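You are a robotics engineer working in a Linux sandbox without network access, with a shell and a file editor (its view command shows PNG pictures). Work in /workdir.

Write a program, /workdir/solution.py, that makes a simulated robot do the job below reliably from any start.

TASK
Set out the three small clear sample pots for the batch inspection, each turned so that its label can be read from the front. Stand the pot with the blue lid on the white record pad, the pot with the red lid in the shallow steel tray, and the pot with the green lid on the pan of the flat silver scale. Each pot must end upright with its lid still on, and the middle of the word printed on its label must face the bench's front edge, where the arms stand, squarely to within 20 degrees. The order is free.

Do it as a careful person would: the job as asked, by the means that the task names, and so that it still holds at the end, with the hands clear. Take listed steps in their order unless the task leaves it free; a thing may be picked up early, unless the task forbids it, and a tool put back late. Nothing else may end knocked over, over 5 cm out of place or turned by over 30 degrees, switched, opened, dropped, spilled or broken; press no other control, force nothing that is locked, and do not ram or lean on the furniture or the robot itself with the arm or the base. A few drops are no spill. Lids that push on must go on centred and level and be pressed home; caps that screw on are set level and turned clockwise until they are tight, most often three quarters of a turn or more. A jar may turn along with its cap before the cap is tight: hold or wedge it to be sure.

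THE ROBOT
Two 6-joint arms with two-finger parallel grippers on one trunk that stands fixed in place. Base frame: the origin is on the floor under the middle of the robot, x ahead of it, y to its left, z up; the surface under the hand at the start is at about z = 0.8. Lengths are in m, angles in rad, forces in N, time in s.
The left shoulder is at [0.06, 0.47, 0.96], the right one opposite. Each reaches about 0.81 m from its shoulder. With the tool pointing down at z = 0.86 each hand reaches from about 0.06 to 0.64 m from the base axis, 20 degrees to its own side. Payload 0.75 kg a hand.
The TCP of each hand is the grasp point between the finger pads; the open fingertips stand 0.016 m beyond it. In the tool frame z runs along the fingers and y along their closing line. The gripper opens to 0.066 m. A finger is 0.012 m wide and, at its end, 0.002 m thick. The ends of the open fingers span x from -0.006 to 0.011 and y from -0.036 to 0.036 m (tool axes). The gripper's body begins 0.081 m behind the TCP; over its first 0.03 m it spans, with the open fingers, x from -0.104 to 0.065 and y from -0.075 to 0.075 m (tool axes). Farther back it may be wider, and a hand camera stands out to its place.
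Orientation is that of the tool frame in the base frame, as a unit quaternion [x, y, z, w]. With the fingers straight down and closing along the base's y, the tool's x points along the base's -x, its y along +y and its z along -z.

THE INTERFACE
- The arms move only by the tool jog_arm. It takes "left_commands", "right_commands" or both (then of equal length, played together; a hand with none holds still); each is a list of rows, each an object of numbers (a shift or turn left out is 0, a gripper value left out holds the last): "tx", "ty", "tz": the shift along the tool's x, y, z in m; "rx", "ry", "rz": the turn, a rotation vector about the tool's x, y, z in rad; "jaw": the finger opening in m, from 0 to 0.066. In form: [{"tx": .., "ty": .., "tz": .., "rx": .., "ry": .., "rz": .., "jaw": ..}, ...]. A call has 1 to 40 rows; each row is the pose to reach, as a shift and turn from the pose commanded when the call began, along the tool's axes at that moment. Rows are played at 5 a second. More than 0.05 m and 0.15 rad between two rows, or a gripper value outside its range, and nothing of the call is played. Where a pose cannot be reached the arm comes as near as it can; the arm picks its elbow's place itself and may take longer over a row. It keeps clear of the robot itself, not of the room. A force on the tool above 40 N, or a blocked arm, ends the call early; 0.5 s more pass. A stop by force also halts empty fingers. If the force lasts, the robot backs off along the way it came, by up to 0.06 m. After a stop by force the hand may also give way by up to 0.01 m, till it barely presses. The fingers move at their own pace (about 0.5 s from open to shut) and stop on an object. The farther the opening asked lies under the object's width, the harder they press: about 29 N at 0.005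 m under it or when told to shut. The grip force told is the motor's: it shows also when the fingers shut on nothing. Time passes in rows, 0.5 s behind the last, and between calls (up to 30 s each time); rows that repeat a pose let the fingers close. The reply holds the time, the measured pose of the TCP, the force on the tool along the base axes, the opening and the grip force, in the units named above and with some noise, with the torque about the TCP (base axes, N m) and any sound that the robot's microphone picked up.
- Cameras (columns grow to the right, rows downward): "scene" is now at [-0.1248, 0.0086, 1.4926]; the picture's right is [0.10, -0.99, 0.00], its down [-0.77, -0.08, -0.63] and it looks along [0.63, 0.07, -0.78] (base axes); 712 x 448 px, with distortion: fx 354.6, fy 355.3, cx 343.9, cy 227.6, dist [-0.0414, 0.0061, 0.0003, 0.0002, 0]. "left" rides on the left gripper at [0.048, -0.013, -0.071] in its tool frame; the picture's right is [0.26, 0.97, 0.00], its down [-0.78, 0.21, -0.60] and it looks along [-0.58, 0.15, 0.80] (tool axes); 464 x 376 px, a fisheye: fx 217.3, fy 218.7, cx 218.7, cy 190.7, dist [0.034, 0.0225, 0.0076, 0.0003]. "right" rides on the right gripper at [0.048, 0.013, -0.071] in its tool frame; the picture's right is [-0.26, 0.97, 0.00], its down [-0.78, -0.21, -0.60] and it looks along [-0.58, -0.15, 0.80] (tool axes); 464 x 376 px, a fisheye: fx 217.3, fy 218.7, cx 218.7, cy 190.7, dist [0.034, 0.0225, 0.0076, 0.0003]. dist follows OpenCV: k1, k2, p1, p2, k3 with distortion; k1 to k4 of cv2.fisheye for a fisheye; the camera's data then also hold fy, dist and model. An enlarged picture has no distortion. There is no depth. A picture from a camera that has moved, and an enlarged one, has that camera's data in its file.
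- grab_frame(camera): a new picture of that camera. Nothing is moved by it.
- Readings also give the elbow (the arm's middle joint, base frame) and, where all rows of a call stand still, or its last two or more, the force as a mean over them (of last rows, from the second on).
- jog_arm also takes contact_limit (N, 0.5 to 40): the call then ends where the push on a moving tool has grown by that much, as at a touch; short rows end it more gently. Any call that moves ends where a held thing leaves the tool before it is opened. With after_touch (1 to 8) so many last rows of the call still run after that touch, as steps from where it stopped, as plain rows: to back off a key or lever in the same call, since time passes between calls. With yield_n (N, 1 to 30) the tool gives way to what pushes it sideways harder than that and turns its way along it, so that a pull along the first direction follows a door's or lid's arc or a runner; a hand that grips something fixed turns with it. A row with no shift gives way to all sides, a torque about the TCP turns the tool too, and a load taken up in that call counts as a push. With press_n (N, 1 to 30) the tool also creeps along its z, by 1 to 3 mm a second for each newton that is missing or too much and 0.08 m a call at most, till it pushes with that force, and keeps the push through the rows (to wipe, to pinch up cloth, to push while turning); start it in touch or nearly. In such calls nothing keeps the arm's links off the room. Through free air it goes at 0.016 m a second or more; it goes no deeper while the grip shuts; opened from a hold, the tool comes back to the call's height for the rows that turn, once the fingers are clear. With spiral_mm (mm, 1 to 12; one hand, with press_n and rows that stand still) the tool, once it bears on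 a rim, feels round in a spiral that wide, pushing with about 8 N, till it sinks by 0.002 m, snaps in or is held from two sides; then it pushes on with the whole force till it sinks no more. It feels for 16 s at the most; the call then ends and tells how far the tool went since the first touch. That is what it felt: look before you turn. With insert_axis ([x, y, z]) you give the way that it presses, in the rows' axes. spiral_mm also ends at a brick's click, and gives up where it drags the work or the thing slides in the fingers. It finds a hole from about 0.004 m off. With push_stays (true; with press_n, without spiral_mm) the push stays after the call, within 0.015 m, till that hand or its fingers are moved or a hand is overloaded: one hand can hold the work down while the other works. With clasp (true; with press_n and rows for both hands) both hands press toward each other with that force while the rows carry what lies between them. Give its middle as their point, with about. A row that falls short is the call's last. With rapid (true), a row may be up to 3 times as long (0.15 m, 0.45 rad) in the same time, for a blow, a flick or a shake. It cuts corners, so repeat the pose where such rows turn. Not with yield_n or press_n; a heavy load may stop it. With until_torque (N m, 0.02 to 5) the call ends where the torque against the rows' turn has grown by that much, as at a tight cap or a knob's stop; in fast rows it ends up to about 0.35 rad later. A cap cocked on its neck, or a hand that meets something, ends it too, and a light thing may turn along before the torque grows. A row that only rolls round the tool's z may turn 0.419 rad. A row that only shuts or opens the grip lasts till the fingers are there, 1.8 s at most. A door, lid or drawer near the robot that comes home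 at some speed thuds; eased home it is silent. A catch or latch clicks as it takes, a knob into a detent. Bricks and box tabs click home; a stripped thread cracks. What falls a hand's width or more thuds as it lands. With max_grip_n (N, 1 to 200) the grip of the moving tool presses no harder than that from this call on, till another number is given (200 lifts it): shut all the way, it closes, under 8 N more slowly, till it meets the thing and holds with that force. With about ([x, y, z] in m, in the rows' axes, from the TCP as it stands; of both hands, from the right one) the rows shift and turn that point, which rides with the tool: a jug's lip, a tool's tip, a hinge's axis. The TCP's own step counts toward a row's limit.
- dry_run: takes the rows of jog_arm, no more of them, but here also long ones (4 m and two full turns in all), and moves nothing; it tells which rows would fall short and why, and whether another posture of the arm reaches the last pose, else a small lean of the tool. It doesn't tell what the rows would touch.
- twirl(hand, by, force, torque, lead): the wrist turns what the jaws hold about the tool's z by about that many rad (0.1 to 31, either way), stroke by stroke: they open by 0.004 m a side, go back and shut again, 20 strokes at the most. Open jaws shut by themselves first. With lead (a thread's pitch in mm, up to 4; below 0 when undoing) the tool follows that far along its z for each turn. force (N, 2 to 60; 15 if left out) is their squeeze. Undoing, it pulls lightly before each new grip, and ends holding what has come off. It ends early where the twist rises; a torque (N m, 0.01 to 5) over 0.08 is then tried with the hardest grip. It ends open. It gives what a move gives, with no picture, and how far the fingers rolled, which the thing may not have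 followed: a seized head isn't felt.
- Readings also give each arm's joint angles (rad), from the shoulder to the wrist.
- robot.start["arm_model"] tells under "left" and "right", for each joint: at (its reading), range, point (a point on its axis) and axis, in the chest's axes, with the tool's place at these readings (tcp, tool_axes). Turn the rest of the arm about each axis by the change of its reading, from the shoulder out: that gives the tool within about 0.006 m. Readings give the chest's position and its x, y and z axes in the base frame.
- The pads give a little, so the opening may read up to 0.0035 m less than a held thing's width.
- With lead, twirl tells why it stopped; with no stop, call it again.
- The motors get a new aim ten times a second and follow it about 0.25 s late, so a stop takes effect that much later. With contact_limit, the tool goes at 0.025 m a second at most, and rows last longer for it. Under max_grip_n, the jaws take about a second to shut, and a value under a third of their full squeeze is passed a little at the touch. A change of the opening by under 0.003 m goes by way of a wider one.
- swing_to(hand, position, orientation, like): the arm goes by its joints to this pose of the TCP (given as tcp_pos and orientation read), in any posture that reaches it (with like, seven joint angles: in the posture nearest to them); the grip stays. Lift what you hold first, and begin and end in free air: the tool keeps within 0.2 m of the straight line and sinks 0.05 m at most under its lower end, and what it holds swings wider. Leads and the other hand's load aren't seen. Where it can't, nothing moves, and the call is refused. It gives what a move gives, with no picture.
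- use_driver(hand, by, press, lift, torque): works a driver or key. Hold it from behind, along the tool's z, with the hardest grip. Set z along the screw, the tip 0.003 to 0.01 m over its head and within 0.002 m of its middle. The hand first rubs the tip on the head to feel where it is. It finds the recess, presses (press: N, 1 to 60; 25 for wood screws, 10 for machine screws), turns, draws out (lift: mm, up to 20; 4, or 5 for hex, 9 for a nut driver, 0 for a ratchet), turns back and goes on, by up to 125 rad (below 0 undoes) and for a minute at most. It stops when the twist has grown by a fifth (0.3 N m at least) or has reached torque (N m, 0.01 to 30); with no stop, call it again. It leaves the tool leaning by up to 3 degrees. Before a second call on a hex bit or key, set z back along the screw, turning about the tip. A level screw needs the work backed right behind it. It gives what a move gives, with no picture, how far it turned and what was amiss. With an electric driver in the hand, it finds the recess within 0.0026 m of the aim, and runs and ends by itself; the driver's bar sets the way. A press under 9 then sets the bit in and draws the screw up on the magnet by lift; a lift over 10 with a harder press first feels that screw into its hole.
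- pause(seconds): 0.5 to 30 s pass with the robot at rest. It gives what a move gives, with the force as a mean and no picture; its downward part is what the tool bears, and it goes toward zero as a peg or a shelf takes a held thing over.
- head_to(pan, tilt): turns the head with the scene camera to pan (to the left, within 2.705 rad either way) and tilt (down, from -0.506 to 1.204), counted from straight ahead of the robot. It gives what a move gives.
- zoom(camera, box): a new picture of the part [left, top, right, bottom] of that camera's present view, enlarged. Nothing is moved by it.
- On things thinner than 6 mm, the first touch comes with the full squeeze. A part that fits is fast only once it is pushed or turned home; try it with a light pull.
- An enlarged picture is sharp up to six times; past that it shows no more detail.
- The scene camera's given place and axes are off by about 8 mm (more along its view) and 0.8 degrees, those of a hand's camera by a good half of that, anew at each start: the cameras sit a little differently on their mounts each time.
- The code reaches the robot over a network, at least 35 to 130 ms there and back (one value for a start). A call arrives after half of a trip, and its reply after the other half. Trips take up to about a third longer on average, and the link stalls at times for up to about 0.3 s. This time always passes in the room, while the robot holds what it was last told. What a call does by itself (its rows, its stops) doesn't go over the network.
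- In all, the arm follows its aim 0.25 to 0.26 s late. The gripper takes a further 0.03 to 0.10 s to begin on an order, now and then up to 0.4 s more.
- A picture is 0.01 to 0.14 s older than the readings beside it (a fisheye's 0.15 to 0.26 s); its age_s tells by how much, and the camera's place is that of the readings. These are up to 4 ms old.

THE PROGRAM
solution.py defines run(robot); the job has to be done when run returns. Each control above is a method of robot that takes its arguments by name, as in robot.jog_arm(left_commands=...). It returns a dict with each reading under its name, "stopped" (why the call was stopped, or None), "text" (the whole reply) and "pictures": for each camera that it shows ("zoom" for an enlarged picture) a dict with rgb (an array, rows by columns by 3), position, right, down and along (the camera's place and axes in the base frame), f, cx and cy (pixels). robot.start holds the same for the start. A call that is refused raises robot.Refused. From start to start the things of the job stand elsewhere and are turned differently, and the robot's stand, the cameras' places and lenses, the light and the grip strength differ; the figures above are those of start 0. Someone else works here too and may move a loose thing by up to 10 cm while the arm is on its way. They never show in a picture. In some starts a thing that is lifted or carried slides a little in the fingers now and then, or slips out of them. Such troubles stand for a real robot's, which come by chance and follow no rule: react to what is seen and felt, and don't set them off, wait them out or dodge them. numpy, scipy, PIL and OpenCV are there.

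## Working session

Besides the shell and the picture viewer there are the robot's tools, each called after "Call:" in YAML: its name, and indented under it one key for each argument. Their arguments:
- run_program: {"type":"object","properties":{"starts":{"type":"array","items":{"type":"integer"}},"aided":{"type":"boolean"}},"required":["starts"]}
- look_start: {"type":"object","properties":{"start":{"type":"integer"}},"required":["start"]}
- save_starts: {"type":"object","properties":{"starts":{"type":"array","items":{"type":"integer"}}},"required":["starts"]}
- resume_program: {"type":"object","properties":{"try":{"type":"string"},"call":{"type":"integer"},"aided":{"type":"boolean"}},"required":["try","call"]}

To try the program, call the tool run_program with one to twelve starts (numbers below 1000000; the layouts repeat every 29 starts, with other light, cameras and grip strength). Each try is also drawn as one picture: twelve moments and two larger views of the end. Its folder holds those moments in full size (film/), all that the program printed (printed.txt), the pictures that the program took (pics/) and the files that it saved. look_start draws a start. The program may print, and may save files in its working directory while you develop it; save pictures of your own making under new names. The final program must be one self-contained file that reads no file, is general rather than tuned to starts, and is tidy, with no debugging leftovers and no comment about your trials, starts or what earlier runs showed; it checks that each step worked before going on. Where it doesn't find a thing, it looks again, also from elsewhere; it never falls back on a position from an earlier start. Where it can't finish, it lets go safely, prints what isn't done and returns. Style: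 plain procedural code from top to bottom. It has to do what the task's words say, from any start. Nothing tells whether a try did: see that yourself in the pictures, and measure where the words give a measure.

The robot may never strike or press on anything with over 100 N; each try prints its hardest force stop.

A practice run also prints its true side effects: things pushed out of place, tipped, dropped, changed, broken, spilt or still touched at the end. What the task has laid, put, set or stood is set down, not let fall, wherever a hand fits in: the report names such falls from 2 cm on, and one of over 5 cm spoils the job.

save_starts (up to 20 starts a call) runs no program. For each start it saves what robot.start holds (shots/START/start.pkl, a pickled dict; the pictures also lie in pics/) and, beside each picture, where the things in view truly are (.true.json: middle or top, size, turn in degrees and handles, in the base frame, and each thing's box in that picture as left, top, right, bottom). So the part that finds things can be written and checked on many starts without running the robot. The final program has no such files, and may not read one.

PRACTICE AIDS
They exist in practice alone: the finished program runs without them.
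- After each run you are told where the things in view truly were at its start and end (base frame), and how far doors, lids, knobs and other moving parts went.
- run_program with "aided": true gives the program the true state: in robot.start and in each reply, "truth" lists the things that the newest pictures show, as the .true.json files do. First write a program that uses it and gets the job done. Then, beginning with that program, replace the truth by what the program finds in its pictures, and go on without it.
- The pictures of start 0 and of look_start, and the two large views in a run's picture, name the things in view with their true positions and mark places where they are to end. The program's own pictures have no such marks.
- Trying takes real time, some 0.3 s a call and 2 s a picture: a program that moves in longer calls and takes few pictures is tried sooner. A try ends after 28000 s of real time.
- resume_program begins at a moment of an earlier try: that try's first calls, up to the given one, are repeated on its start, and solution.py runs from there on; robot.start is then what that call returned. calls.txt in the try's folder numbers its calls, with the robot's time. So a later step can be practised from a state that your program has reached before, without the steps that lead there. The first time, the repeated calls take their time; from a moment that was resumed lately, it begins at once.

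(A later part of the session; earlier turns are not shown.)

```bash
cd /workdir; cat dev/core_task.py
```

```text
# ---------------------------------------------------------------- looking round

GOALS = {"blue": "pad", "red": "tray", "green": "scale"}
WORK_LOW, WORK_HIGH = np.array([0.18, -0.48]), np.array([0.72, 0.48])
HEAD_POSES = [(0.0, 0.87), (0.35, 1.0), (-0.35, 1.0), (0.0, 0.75)]
LID_SEEN, STRIPE_SEEN, LABEL_READ = 0.45, 0.2, 0.15
SQUARE_ENOUGH = np.radians(10)
OFF_PLACE, TURNED = "does not stand well on its place", "does not show its word to the front"


def zoom(robot, view, low, high, height):
    """An enlarged picture from the head of the bench between two corners, up to this height over it."""
    corners = itertools.product(*zip(np.r_[low, BENCH_Z], np.r_[high, BENCH_Z + height]))
    uv = project(view, np.array(list(corners)))
    size = view["rgb"].shape[1::-1]
    start = np.clip(uv.min(0), 0, np.subtract(size, 20))
    box = np.r_[start, np.clip(uv.max(0), start + 20, size)]
    return dict(robot.zoom(camera="scene", box=[int(b) for b in box])["pictures"]["zoom"], position=view["position"])


def head_view(robot, pose, head_error):
    """Turn the head and take its picture, with the camera's given place put right."""
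    robot.head_to(pan=pose[0], tilt=pose[1])
    view = robot.grab_frame(camera="scene")["pictures"]["scene"]
    return dict(view, position=view["position"] + head_error)


def find_lids(wide):
    middle = np.r_[(WORK_LOW + WORK_HIGH) / 2, BENCH_Z + POT_HEIGHT]
    lids = {colour: fit_pot(wide, colour, middle, 0.45) for colour in GOALS}
    return {colour: top for colour, (top, score) in lids.items() if score >= LID_SEEN}


def close_look(robot, view, colour, top):
    """A pot filling the picture: that picture, the lid's top with the height that its size tells, and the score."""
    pic = zoom(robot, view, top[:2] - 0.04, top[:2] + 0.04, top[2] - BENCH_Z)
    return (pic, *fit_pot(pic, colour, top, 0.03, near_view=True))


def measure_head_error(robot):
    """How far along its view the head's camera really is from its given place, told by the size of the lids."""
    view = head_view(robot, HEAD_POSES[0], np.zeros(3))
    lids = find_lids(zoom(robot, view, WORK_LOW, WORK_HIGH, 0.05))
    looks = [close_look(robot, view, colour, top) for colour, top in lids.items()]
    heights = [top[2] for _, top, score in looks if score >= LID_SEEN]
    too_low = BENCH_Z + POT_HEIGHT - np.median(heights) if heights else 0.0
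    return np.asarray(view["along"]) * too_low / view["along"][2]


def inside_place(name, place, point):
    """Where a point lies in a place's own axes."""
    return own_axes(place[1]) @ (point[:2] - place[0])


def pot_spot(name, place):
    """The middle of the lid's top of a pot that stands where it should."""
    middle, turn = place
    return np.r_[middle + PLACES[name]["spot"] @ own_axes(turn), BENCH_Z + PLACES[name]["floor"] + POT_HEIGHT]


def follow_place(robot, view, name, place, solids, half_hidden=False):
    """Find a place (middle, turn) again in a close view, also if it has been moved. None if it is not there."""
    least = PLACES[name]["least"]
    for look in range(3):
        middle, turn = place
        pic = covered(zoom(robot, view, middle - 0.15, middle + 0.15, 0.0), solids)
        kept = fit_place(pic, name, middle - 0.0075, middle + 0.0075, turn + np.radians(np.arange(-4, 4.1, 2)))
        moved = fit_place(pic, name, middle - 0.11, middle + 0.11)
        if half_hidden and look == 0 and moved[2] < 1.25 * kept[2] and kept[2] >= 0.5 * least:
            return place
        best = moved if moved[2] > 1.15 * kept[2] else kept
        place = best[:2]
        if np.abs(place[0] - middle).max() < 0.02:
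            return place if best[2] >= least else None
    return None


def find_place(robot, view, wide, name, solids):
    """Search the whole bench for a place; each likely match is checked in a close view."""
    passed_over = []
    for _ in range(3):
        likely = fit_place(covered(wide, solids + passed_over), name, WORK_LOW, WORK_HIGH - [0.08, 0])[:2]
        place = follow_place(robot, view, name, likely, solids)
        if place:
            return place
        passed_over.append(place_solid(name, *likely))
    return None


def inspect_pot(robot, view, colour, top, places):
    """The top of a pot's lid and the bearing of its word (None if unreadable). None if no upright pot is there."""
    pic, top, score = close_look(robot, view, colour, top)
    if score < LID_SEEN:
        return None
    word, wrong = fit_label(pic, colour, top)

    def standing_on(floor):
        eye = view["position"]
        return eye + (top - eye) * (BENCH_Z + floor + POT_HEIGHT - eye[2]) / (top[2] - eye[2])

    floors = [PLACES[name]["floor"] for name, place in places.items()
              if (np.abs(inside_place(name, place, standing_on(PLACES[name]["floor"]))) < PLACES[name]["half"]).all()]
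    return dict(top=standing_on(max(floors, default=0.0)), word=word if wrong < LABEL_READ else None)


def look_round(robot, view, places_before):
    """All that the head sees of the job in one view."""
    wide = zoom(robot, view, WORK_LOW, WORK_HIGH, 0.05)
    lids = find_lids(wide)
    solids = [pot_solid(top) for top in lids.values()]
    rack = rack_points(covered(wide, solids))
    places = {}
    for name in PLACES:
        place = name in places_before and follow_place(robot, view, name, places_before[name], solids)
        place = place or find_place(robot, view, wide, name, solids)
        if place:
            places[name] = place
            solids.append(place_solid(name, *place))
    pots = {colour: inspect_pot(robot, view, colour, top, places) for colour, top in lids.items()}
    return dict(view=view, front=front_direction(wide), rack=rack, places=places,
                pots={colour: pot for colour, pot in pots.items() if pot})


def survey(robot, head_error, places_before):
    """Look round; if a pot, a word or a place is missing, look again from other poses and keep the best view."""
    best = (-1, None, None)
    for pose in HEAD_POSES:
        scene = look_round(robot, head_view(robot, pose, head_error), places_before)
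        found = len(scene["places"]) + sum(1 + (pot["word"] is not None) for pot in scene["pots"].values())
        if found == len(PLACES) + 2 * len(GOALS):
            return scene
        if found > best[0]:
            best = (found, scene, pose)
    robot.head_to(pan=best[2][0], tilt=best[2][1])
    return best[1]


def fault(scene, colour):
    """What is still wrong with this pot, or None."""
    name = GOALS[colour]
    pot, place = scene["pots"].get(colour), scene["places"].get(name)
    if not pot:
        return "is not seen standing upright"
    if not place:
        return f"has no place: the {name} is not seen"
    if (np.abs(inside_place(name, place, pot["top"]) - PLACES[name]["spot"]) > PLACES[name]["room"]).any():
        return OFF_PLACE
    if pot["word"] is None:
        return "has a word that cannot be read"
    if abs(wrap(pot["word"] - scene["front"])) > SQUARE_ENOUGH:
        return TURNED
    return None


# ---------------------------------------------------------------- planning

GRIP_DEPTH = 0.0155  # of the fingertips under the lid's top
CARRY = 0.036  # of a carried pot over the bench: above every rim, yet no great height to fall from
HOVER = 0.055
# The hand as balls (x, y, z, radius) in tool axes: fingers, finger rail and camera.
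HAND_BALLS = np.array([(x, side * y, z, r) for side in (-1, 1) for x, y, z, r in (
    (0.002, 0.034, 0.012, 0.006), (0.0, 0.040, -0.012, 0.012), (0.0, 0.048, -0.045, 0.020),
    (0.0, 0.055, -0.095, 0.030), (0.0, 0.020, -0.095, 0.030), (0.048, 0.013, -0.071, 0.014))])


def reach_span(arm, tip, axes):
    """How far the wrist is from the shoulder in this pose; infinite if the arm cannot take it well."""
    pose = posture(arm, tip, axes)
    fine = 0.2 < pose["span"] < 0.585 and 0.35 < pose["bend"] < 2.0 and pose["twist"] < 1.9 and abs(pose["roll"]) < 2.7
    return pose["span"] if fine else np.inf


def clearance(tip, axes, tops, radius):
    """The least distance of the hand and the pot in it from upright cylinders with these tops."""
    if not len(tops):
        return np.inf
    balls = np.vstack([np.c_[tip + (HAND_BALLS[:, :3] - TIP) @ axes.T, HAND_BALLS[:, 3]], np.r_[tip[:2], BENCH_Z, POT_RADIUS]])
    apart = balls[:, None, :3] - tops
    beside, above = np.hypot(apart[..., 0], apart[..., 1]) - radius, apart[..., 2]
    return (np.hypot(np.maximum(beside, 0), np.maximum(above, 0)) - balls[:, 3:]).min()


def hiding(eye, tip, axes):
    """By how much the hand and wrist stand in the head's line of sight to the label of the pot that they hold."""
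    label = tip + POT_RADIUS * heading(bearing(eye - tip)) - (STRIPE_DEPTH - GRIP_DEPTH) * UP
    bulk = tip + np.array([[-0.02, 0, -0.11], [-0.015, 0, -0.16], [0, 0, -0.21]]) @ axes.T
    return max(0.0, 0.068 - np.linalg.norm(np.cross(bulk - label, unit(eye - label)), axis=1).min())


def plan_route(arm, scene, colour, source, target, first, last, worst=np.inf):
    """A low way for the fingertips and the held pot round the other things: its cost and its one corner."""
    others = np.array([pot["top"] for other, pot in scene["pots"].items() if other != colour])
    rack = scene["rack"] + 0.07 * UP
    turn = Rotation.from_matrix(last @ first.T).as_rotvec()
    middle = (source + target) / 2
    detours = [middle + far * heading(angle) for far in (0.05, 0.1, 0.16) for angle in np.radians(np.arange(0, 360, 45))]
    best = (worst, None)
    for corner in [middle] + [corner for corner in detours if 0.22 < corner[0] < max(source[0], target[0]) + 0.02]:
        covered_so_far = np.cumsum([0, np.linalg.norm(corner - source) + 1e-9, np.linalg.norm(target - corner) + 1e-9])
        cost = 3 * (covered_so_far[-1] - np.linalg.norm(target - source))
        shares = np.linspace(0, 1, 15)
        if cost >= best[0]:
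            continue
        for share in shares:
            tip = np.array([np.interp(share * covered_so_far[-1], covered_so_far, c) for c in zip(source, corner, target)])
            axes = turned(turn, share) @ first
            room = clearance(tip, axes, others, POT_RADIUS)
            cost += 20 * max(0.025 - room, 0) + 10 * max(0.015 - clearance(tip, axes, rack, 0.0), 0)
            if room < 0.002 or cost >= best[0] or reach_span(arm, tip + CARRY * UP, axes) == np.inf:
                break
        else:
            best = (cost, corner)
    return best


def plan_transfer(arms, scene, colour):
    """Choose the hand and its axes at both ends, so that one grip gives the pot as much of its turn as it can."""
    pot = scene["pots"][colour]
    source = pot["top"] - GRIP_DEPTH * UP
    target = pot_spot(GOALS[colour], scene["places"][GOALS[colour]]) - GRIP_DEPTH * UP
    turn = 0.0 if pot["word"] is None else wrap(scene["front"] - pot["word"])
    grips = []
    for arm, lean, aside in itertools.product(arms, np.radians(np.arange(10, 56, 5)), np.radians(np.arange(-120, 121, 15))):
        azimuth = bearing(source - arm["shoulder"]) + aside
        first = tool_axes(azimuth, lean)
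        at_source = max(reach_span(arm, source + rise * UP, first) for rise in (0, HOVER))
        for share in (1, 0.66, 0.33, 0) if at_source < np.inf else ():
            last = tool_axes(azimuth + share * turn, lean)
            span = max(at_source, *(reach_span(arm, target + rise * UP, last) for rise in (0, HOVER)))
            left_over = (1 - share) * abs(turn)
            cost = (abs(lean - 0.3) + 0.15 * aside ** 2 + 8 * max(0, span - 0.555) + left_over + 3 * (share < 1)
                    + 15 * hiding(scene["view"]["position"], target + CARRY * UP, last))
            grips.append((cost, arm, first, last))
    best = dict(cost=np.inf)
    for cost, arm, first, last in sorted(grips, key=lambda grip: grip[0]):
        if cost >= best["cost"]:
            break
        extra, corner = plan_route(arm, scene, colour, source, target, first, last, best["cost"] - cost)
        if corner is not None:
            best = dict(cost=cost + extra, colour=colour, arm=arm, first=first, last=last, source=source, corner=corner, target=target)
    return best if best["cost"] < np.inf else None


# ---------------------------------------------------------------- handling

TRIES = 6


def back_off(axes, height):
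    """The shift backward along the fingers that raises them by about this much."""
    return -axes[:, 2] * height / max(-axes[2, 2], 0.6)


def holding(arm):
    return 0.01 < arm["gap"] < 0.06


def hand_look(robot, arm, colour, guess, reach):
    """The top of a lid as the hand's camera sees it, or None. Open fingers in the picture correct the camera's place."""
    pic = dict(robot.grab_frame(camera=arm["hand"])["pictures"][arm["hand"]])
    if arm["gap"] > 0.06:
        shift, score = fit_fingers(pic, arm["tip"] - arm["axes"] @ TIP, arm["axes"], arm["gap"])
        if score > arm["mount_score"]:
            arm["mount"], arm["mount_score"] = shift, score
    pic["position"] = pic["position"] - arm["axes"] @ arm["mount"]
    top, score = fit_pot(pic, colour, guess, reach, near_view=True)
    return top if score >= LID_SEEN else None


def lid_in_hand(robot, arm, colour):
    """From the fingertips to the top of the lid that they hold, or None if they hold none."""
    top = hand_look(robot, arm, colour, arm["tip"] + 0.6 * GRIP_DEPTH * UP, 0.016) if holding(arm) else None
    return None if top is None else top - arm["tip"]


def approach(robot, plan, leeway):
    """Go over the pot. Gives its top as the hand sees it, or None if it is not within leeway of where it was."""
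    arm, axes = plan["arm"], plan["first"]
    hover = plan["source"] + back_off(axes, HOVER)
    if not (swing(robot, arm, hover + [-0.03, 0, 0.08], axes) and move(robot, arm, [hover], axes)):
        return None
    expected = plan["source"] + GRIP_DEPTH * UP
    top = hand_look(robot, arm, plan["colour"], expected, 0.12)
    return top if top is not None and np.linalg.norm(top - expected) < leeway else None


def grip_lid(robot, plan, top):
    """Bring the fingers round the lid by the hand's camera and shut them. Tells whether they hold it."""
    arm, axes, colour = plan["arm"], plan["first"], plan["colour"]
    for height, tolerance in ((HOVER, 0.02), (GRIP_DEPTH + 0.01, 0.004), (0.0, 0.0025)):
        for _ in range(3):
            want = top - GRIP_DEPTH * UP + back_off(axes, height)
            if np.abs(want - arm["tip"]).max() < tolerance:
                break
            if not move(robot, arm, [want], axes, pace=0.012):
                return False
            before, top = top, hand_look(robot, arm, colour, top, 0.02)
            if top is None or np.linalg.norm(top - before) > 0.015:
                return False
    if np.linalg.norm(top - GRIP_DEPTH * UP - arm["tip"]) > 0.007:
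        return False
    return set_jaw(robot, arm, 0.0, 5) and abs(arm["gap"] - 2 * LID_RADIUS) < 0.005


def touch_down(robot, arm, expected_z):
    """Lower the held pot in small steps till the bench bears the hand, which shows in the shoulder's lag."""
    if arm["tip"][2] > expected_z + 0.012:
        move(robot, arm, [np.r_[arm["tip"][:2], expected_z + 0.008]], pace=0.01)
    for _ in range(20):
        if not holding(arm) or present_lag(arm)[0] < -0.005:
            break
        play(robot, arm, [(arm["aim"][0] - 0.004 * UP, arm["aim"][1])] * 2)


def let_go(robot, arm):
    """Take the pressure off a pot that stands, open the fingers and draw them back."""
    present_lag(arm)
    play(robot, arm, [raised(arm, arm["tip"], arm["axes"], np.array([0.008, 0.004]))] * 2)
    set_jaw(robot, arm, JAW_OPEN, 4)
    move(robot, arm, [arm["tip"] + back_off(arm["axes"], HOVER)], pace=0.012)


def clear_away(robot, arm):
    """Set down whatever the hand still holds and park it, open, beside the work."""
    parked = np.r_[arm["shoulder"][:2] + [0.19, 0], BENCH_Z + 0.27]
    if holding(arm):
        touch_down(robot, arm, arm["tip"][2])
        if holding(arm):
            let_go(robot, arm)
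    if np.linalg.norm(arm["tip"] - parked) > 0.05:
        if arm["tip"][2] < BENCH_Z + 0.19:
            move(robot, arm, [arm["tip"] + back_off(arm["axes"], 0.03), np.r_[arm["tip"][:2], BENCH_Z + 0.2]], pace=0.03)
        try:
            swing(robot, arm, parked, tool_axes(0, 0))
        except robot.Refused:
            move(robot, arm, [parked], tool_axes(0, 0))
    if arm["gap"] < 0.06:
        set_jaw(robot, arm, JAW_OPEN, 4)


def line_up(robot, scene, plan, shift):
    """Bring the held pot over its spot, seeing both from the head; shift leads from the arm's figures to the head's.

    Gives the height of the fingertips at which the pot should touch down, or None.
    """
    arm, colour, view = plan["arm"], plan["colour"], scene["view"]
    name = GOALS[colour]
    others = ([pot_solid(pot["top"]) for other, pot in scene["pots"].items() if other != colour]
              + [place_solid(other, *place) for other, place in scene["places"].items() if other != name])
    for _ in range(5):
        lid = lid_in_hand(robot, arm, colour)
        if lid is None:
            return None
        top = arm["tip"] + lid + shift
        pic = zoom(robot, view, top[:2] - 0.08, top[:2] + 0.08, top[2] - BENCH_Z)
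        seen, score = fit_stripe(pic, colour, top, 0.06)
        if score >= STRIPE_SEEN:
            shift, top = shift + seen - top, seen
        place = follow_place(robot, view, name, scene["places"][name], others + [pot_solid(top)], half_hidden=True)
        if not place:
            return None
        scene["places"][name] = place
        miss = pot_spot(name, place) - top
        if np.linalg.norm(miss[:2]) < 0.006:
            return arm["tip"][2] + miss[2]
        here = top - lid - CARRY * UP
        there = np.r_[here[:2] + miss[:2], here[2]]
        corner = plan_route(arm, scene, colour, here, there, plan["last"], plan["last"])[1]
        if corner is None:
            return None
        height = BENCH_Z + POT_HEIGHT + CARRY - lid[2] - shift[2]
        if not move(robot, arm, [np.r_[point[:2] - shift[:2], height] for point in (corner, there)], plan["last"], pace=0.012):
            return None
    return None


def transfer(robot, scene, plan, top):
    """Take one pot to its place. After any surprise it is stood down safely and left for the next look round."""
    arm, colour = plan["arm"], plan["colour"]
    if not grip_lid(robot, plan, top):
        return
    gripped, picked = lid_in_hand(robot, arm, colour), arm["tip"]
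    if gripped is None:
        return
    shift = scene["pots"][colour]["top"] - (picked + gripped)
    level = BENCH_Z + POT_HEIGHT + CARRY - shift[2]
    if not move(robot, arm, [np.r_[picked[:2], level - gripped[2]]], pace=0.012):
        return
    lid = lid_in_hand(robot, arm, colour)
    if lid is None or lid[2] < 0.5 * GRIP_DEPTH:
        return
    start, corner, end = (np.r_[point[:2] - shift[:2] - lid[:2], level - lid[2]]
                          for point in (plan["source"], plan["corner"], plan["target"]))
    if move(robot, arm, [start, corner, end], plan["last"]):
        for second_time in (False, True):
            expected_z = line_up(robot, scene, plan, shift)
            if expected_z is None:
                break
            over = arm["tip"]
            touch_down(robot, arm, expected_z)
            if not holding(arm):
                return
            if second_time or arm["tip"][2] < expected_z + 0.012:
                let_go(robot, arm)
                return
            move(robot, arm, [over], pace=0.012)
    if holding(arm):
        move(robot, arm, [corner, start], plan["first"])


def run(robot):
    arms = [make_arm(robot.start, hand) for hand in ("left", "right")]
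    tries = dict.fromkeys(GOALS, 0)
    for arm in arms:
        clear_away(robot, arm)
    head_error = measure_head_error(robot)
    places = {}
    while True:
        scene = survey(robot, head_error, places)
        places = scene["places"]
        to_do = [colour for colour in GOALS if tries[colour] < TRIES and fault(scene, colour) in (OFF_PLACE, TURNED)]
        plan = next(filter(None, (plan_transfer(arms, scene, colour) for colour in to_do)), None)
        if not plan:
            break
        colour = plan["colour"]
        try:
            top = approach(robot, plan, leeway=0.04 + 0.02 * tries[colour])
            if top is not None:
                head_error[:2] += top[:2] - plan["source"][:2]
                transfer(robot, scene, plan, top)
        except robot.Refused as refusal:
            print(f"A move for the pot with the {colour} lid was refused: {refusal}")
        clear_away(robot, plan["arm"])
        tries[colour] += 1
    for colour in GOALS:
        if fault(scene, colour):
            print(f"Not done: the pot with the {colour} lid {fault(scene, colour)}.")
```

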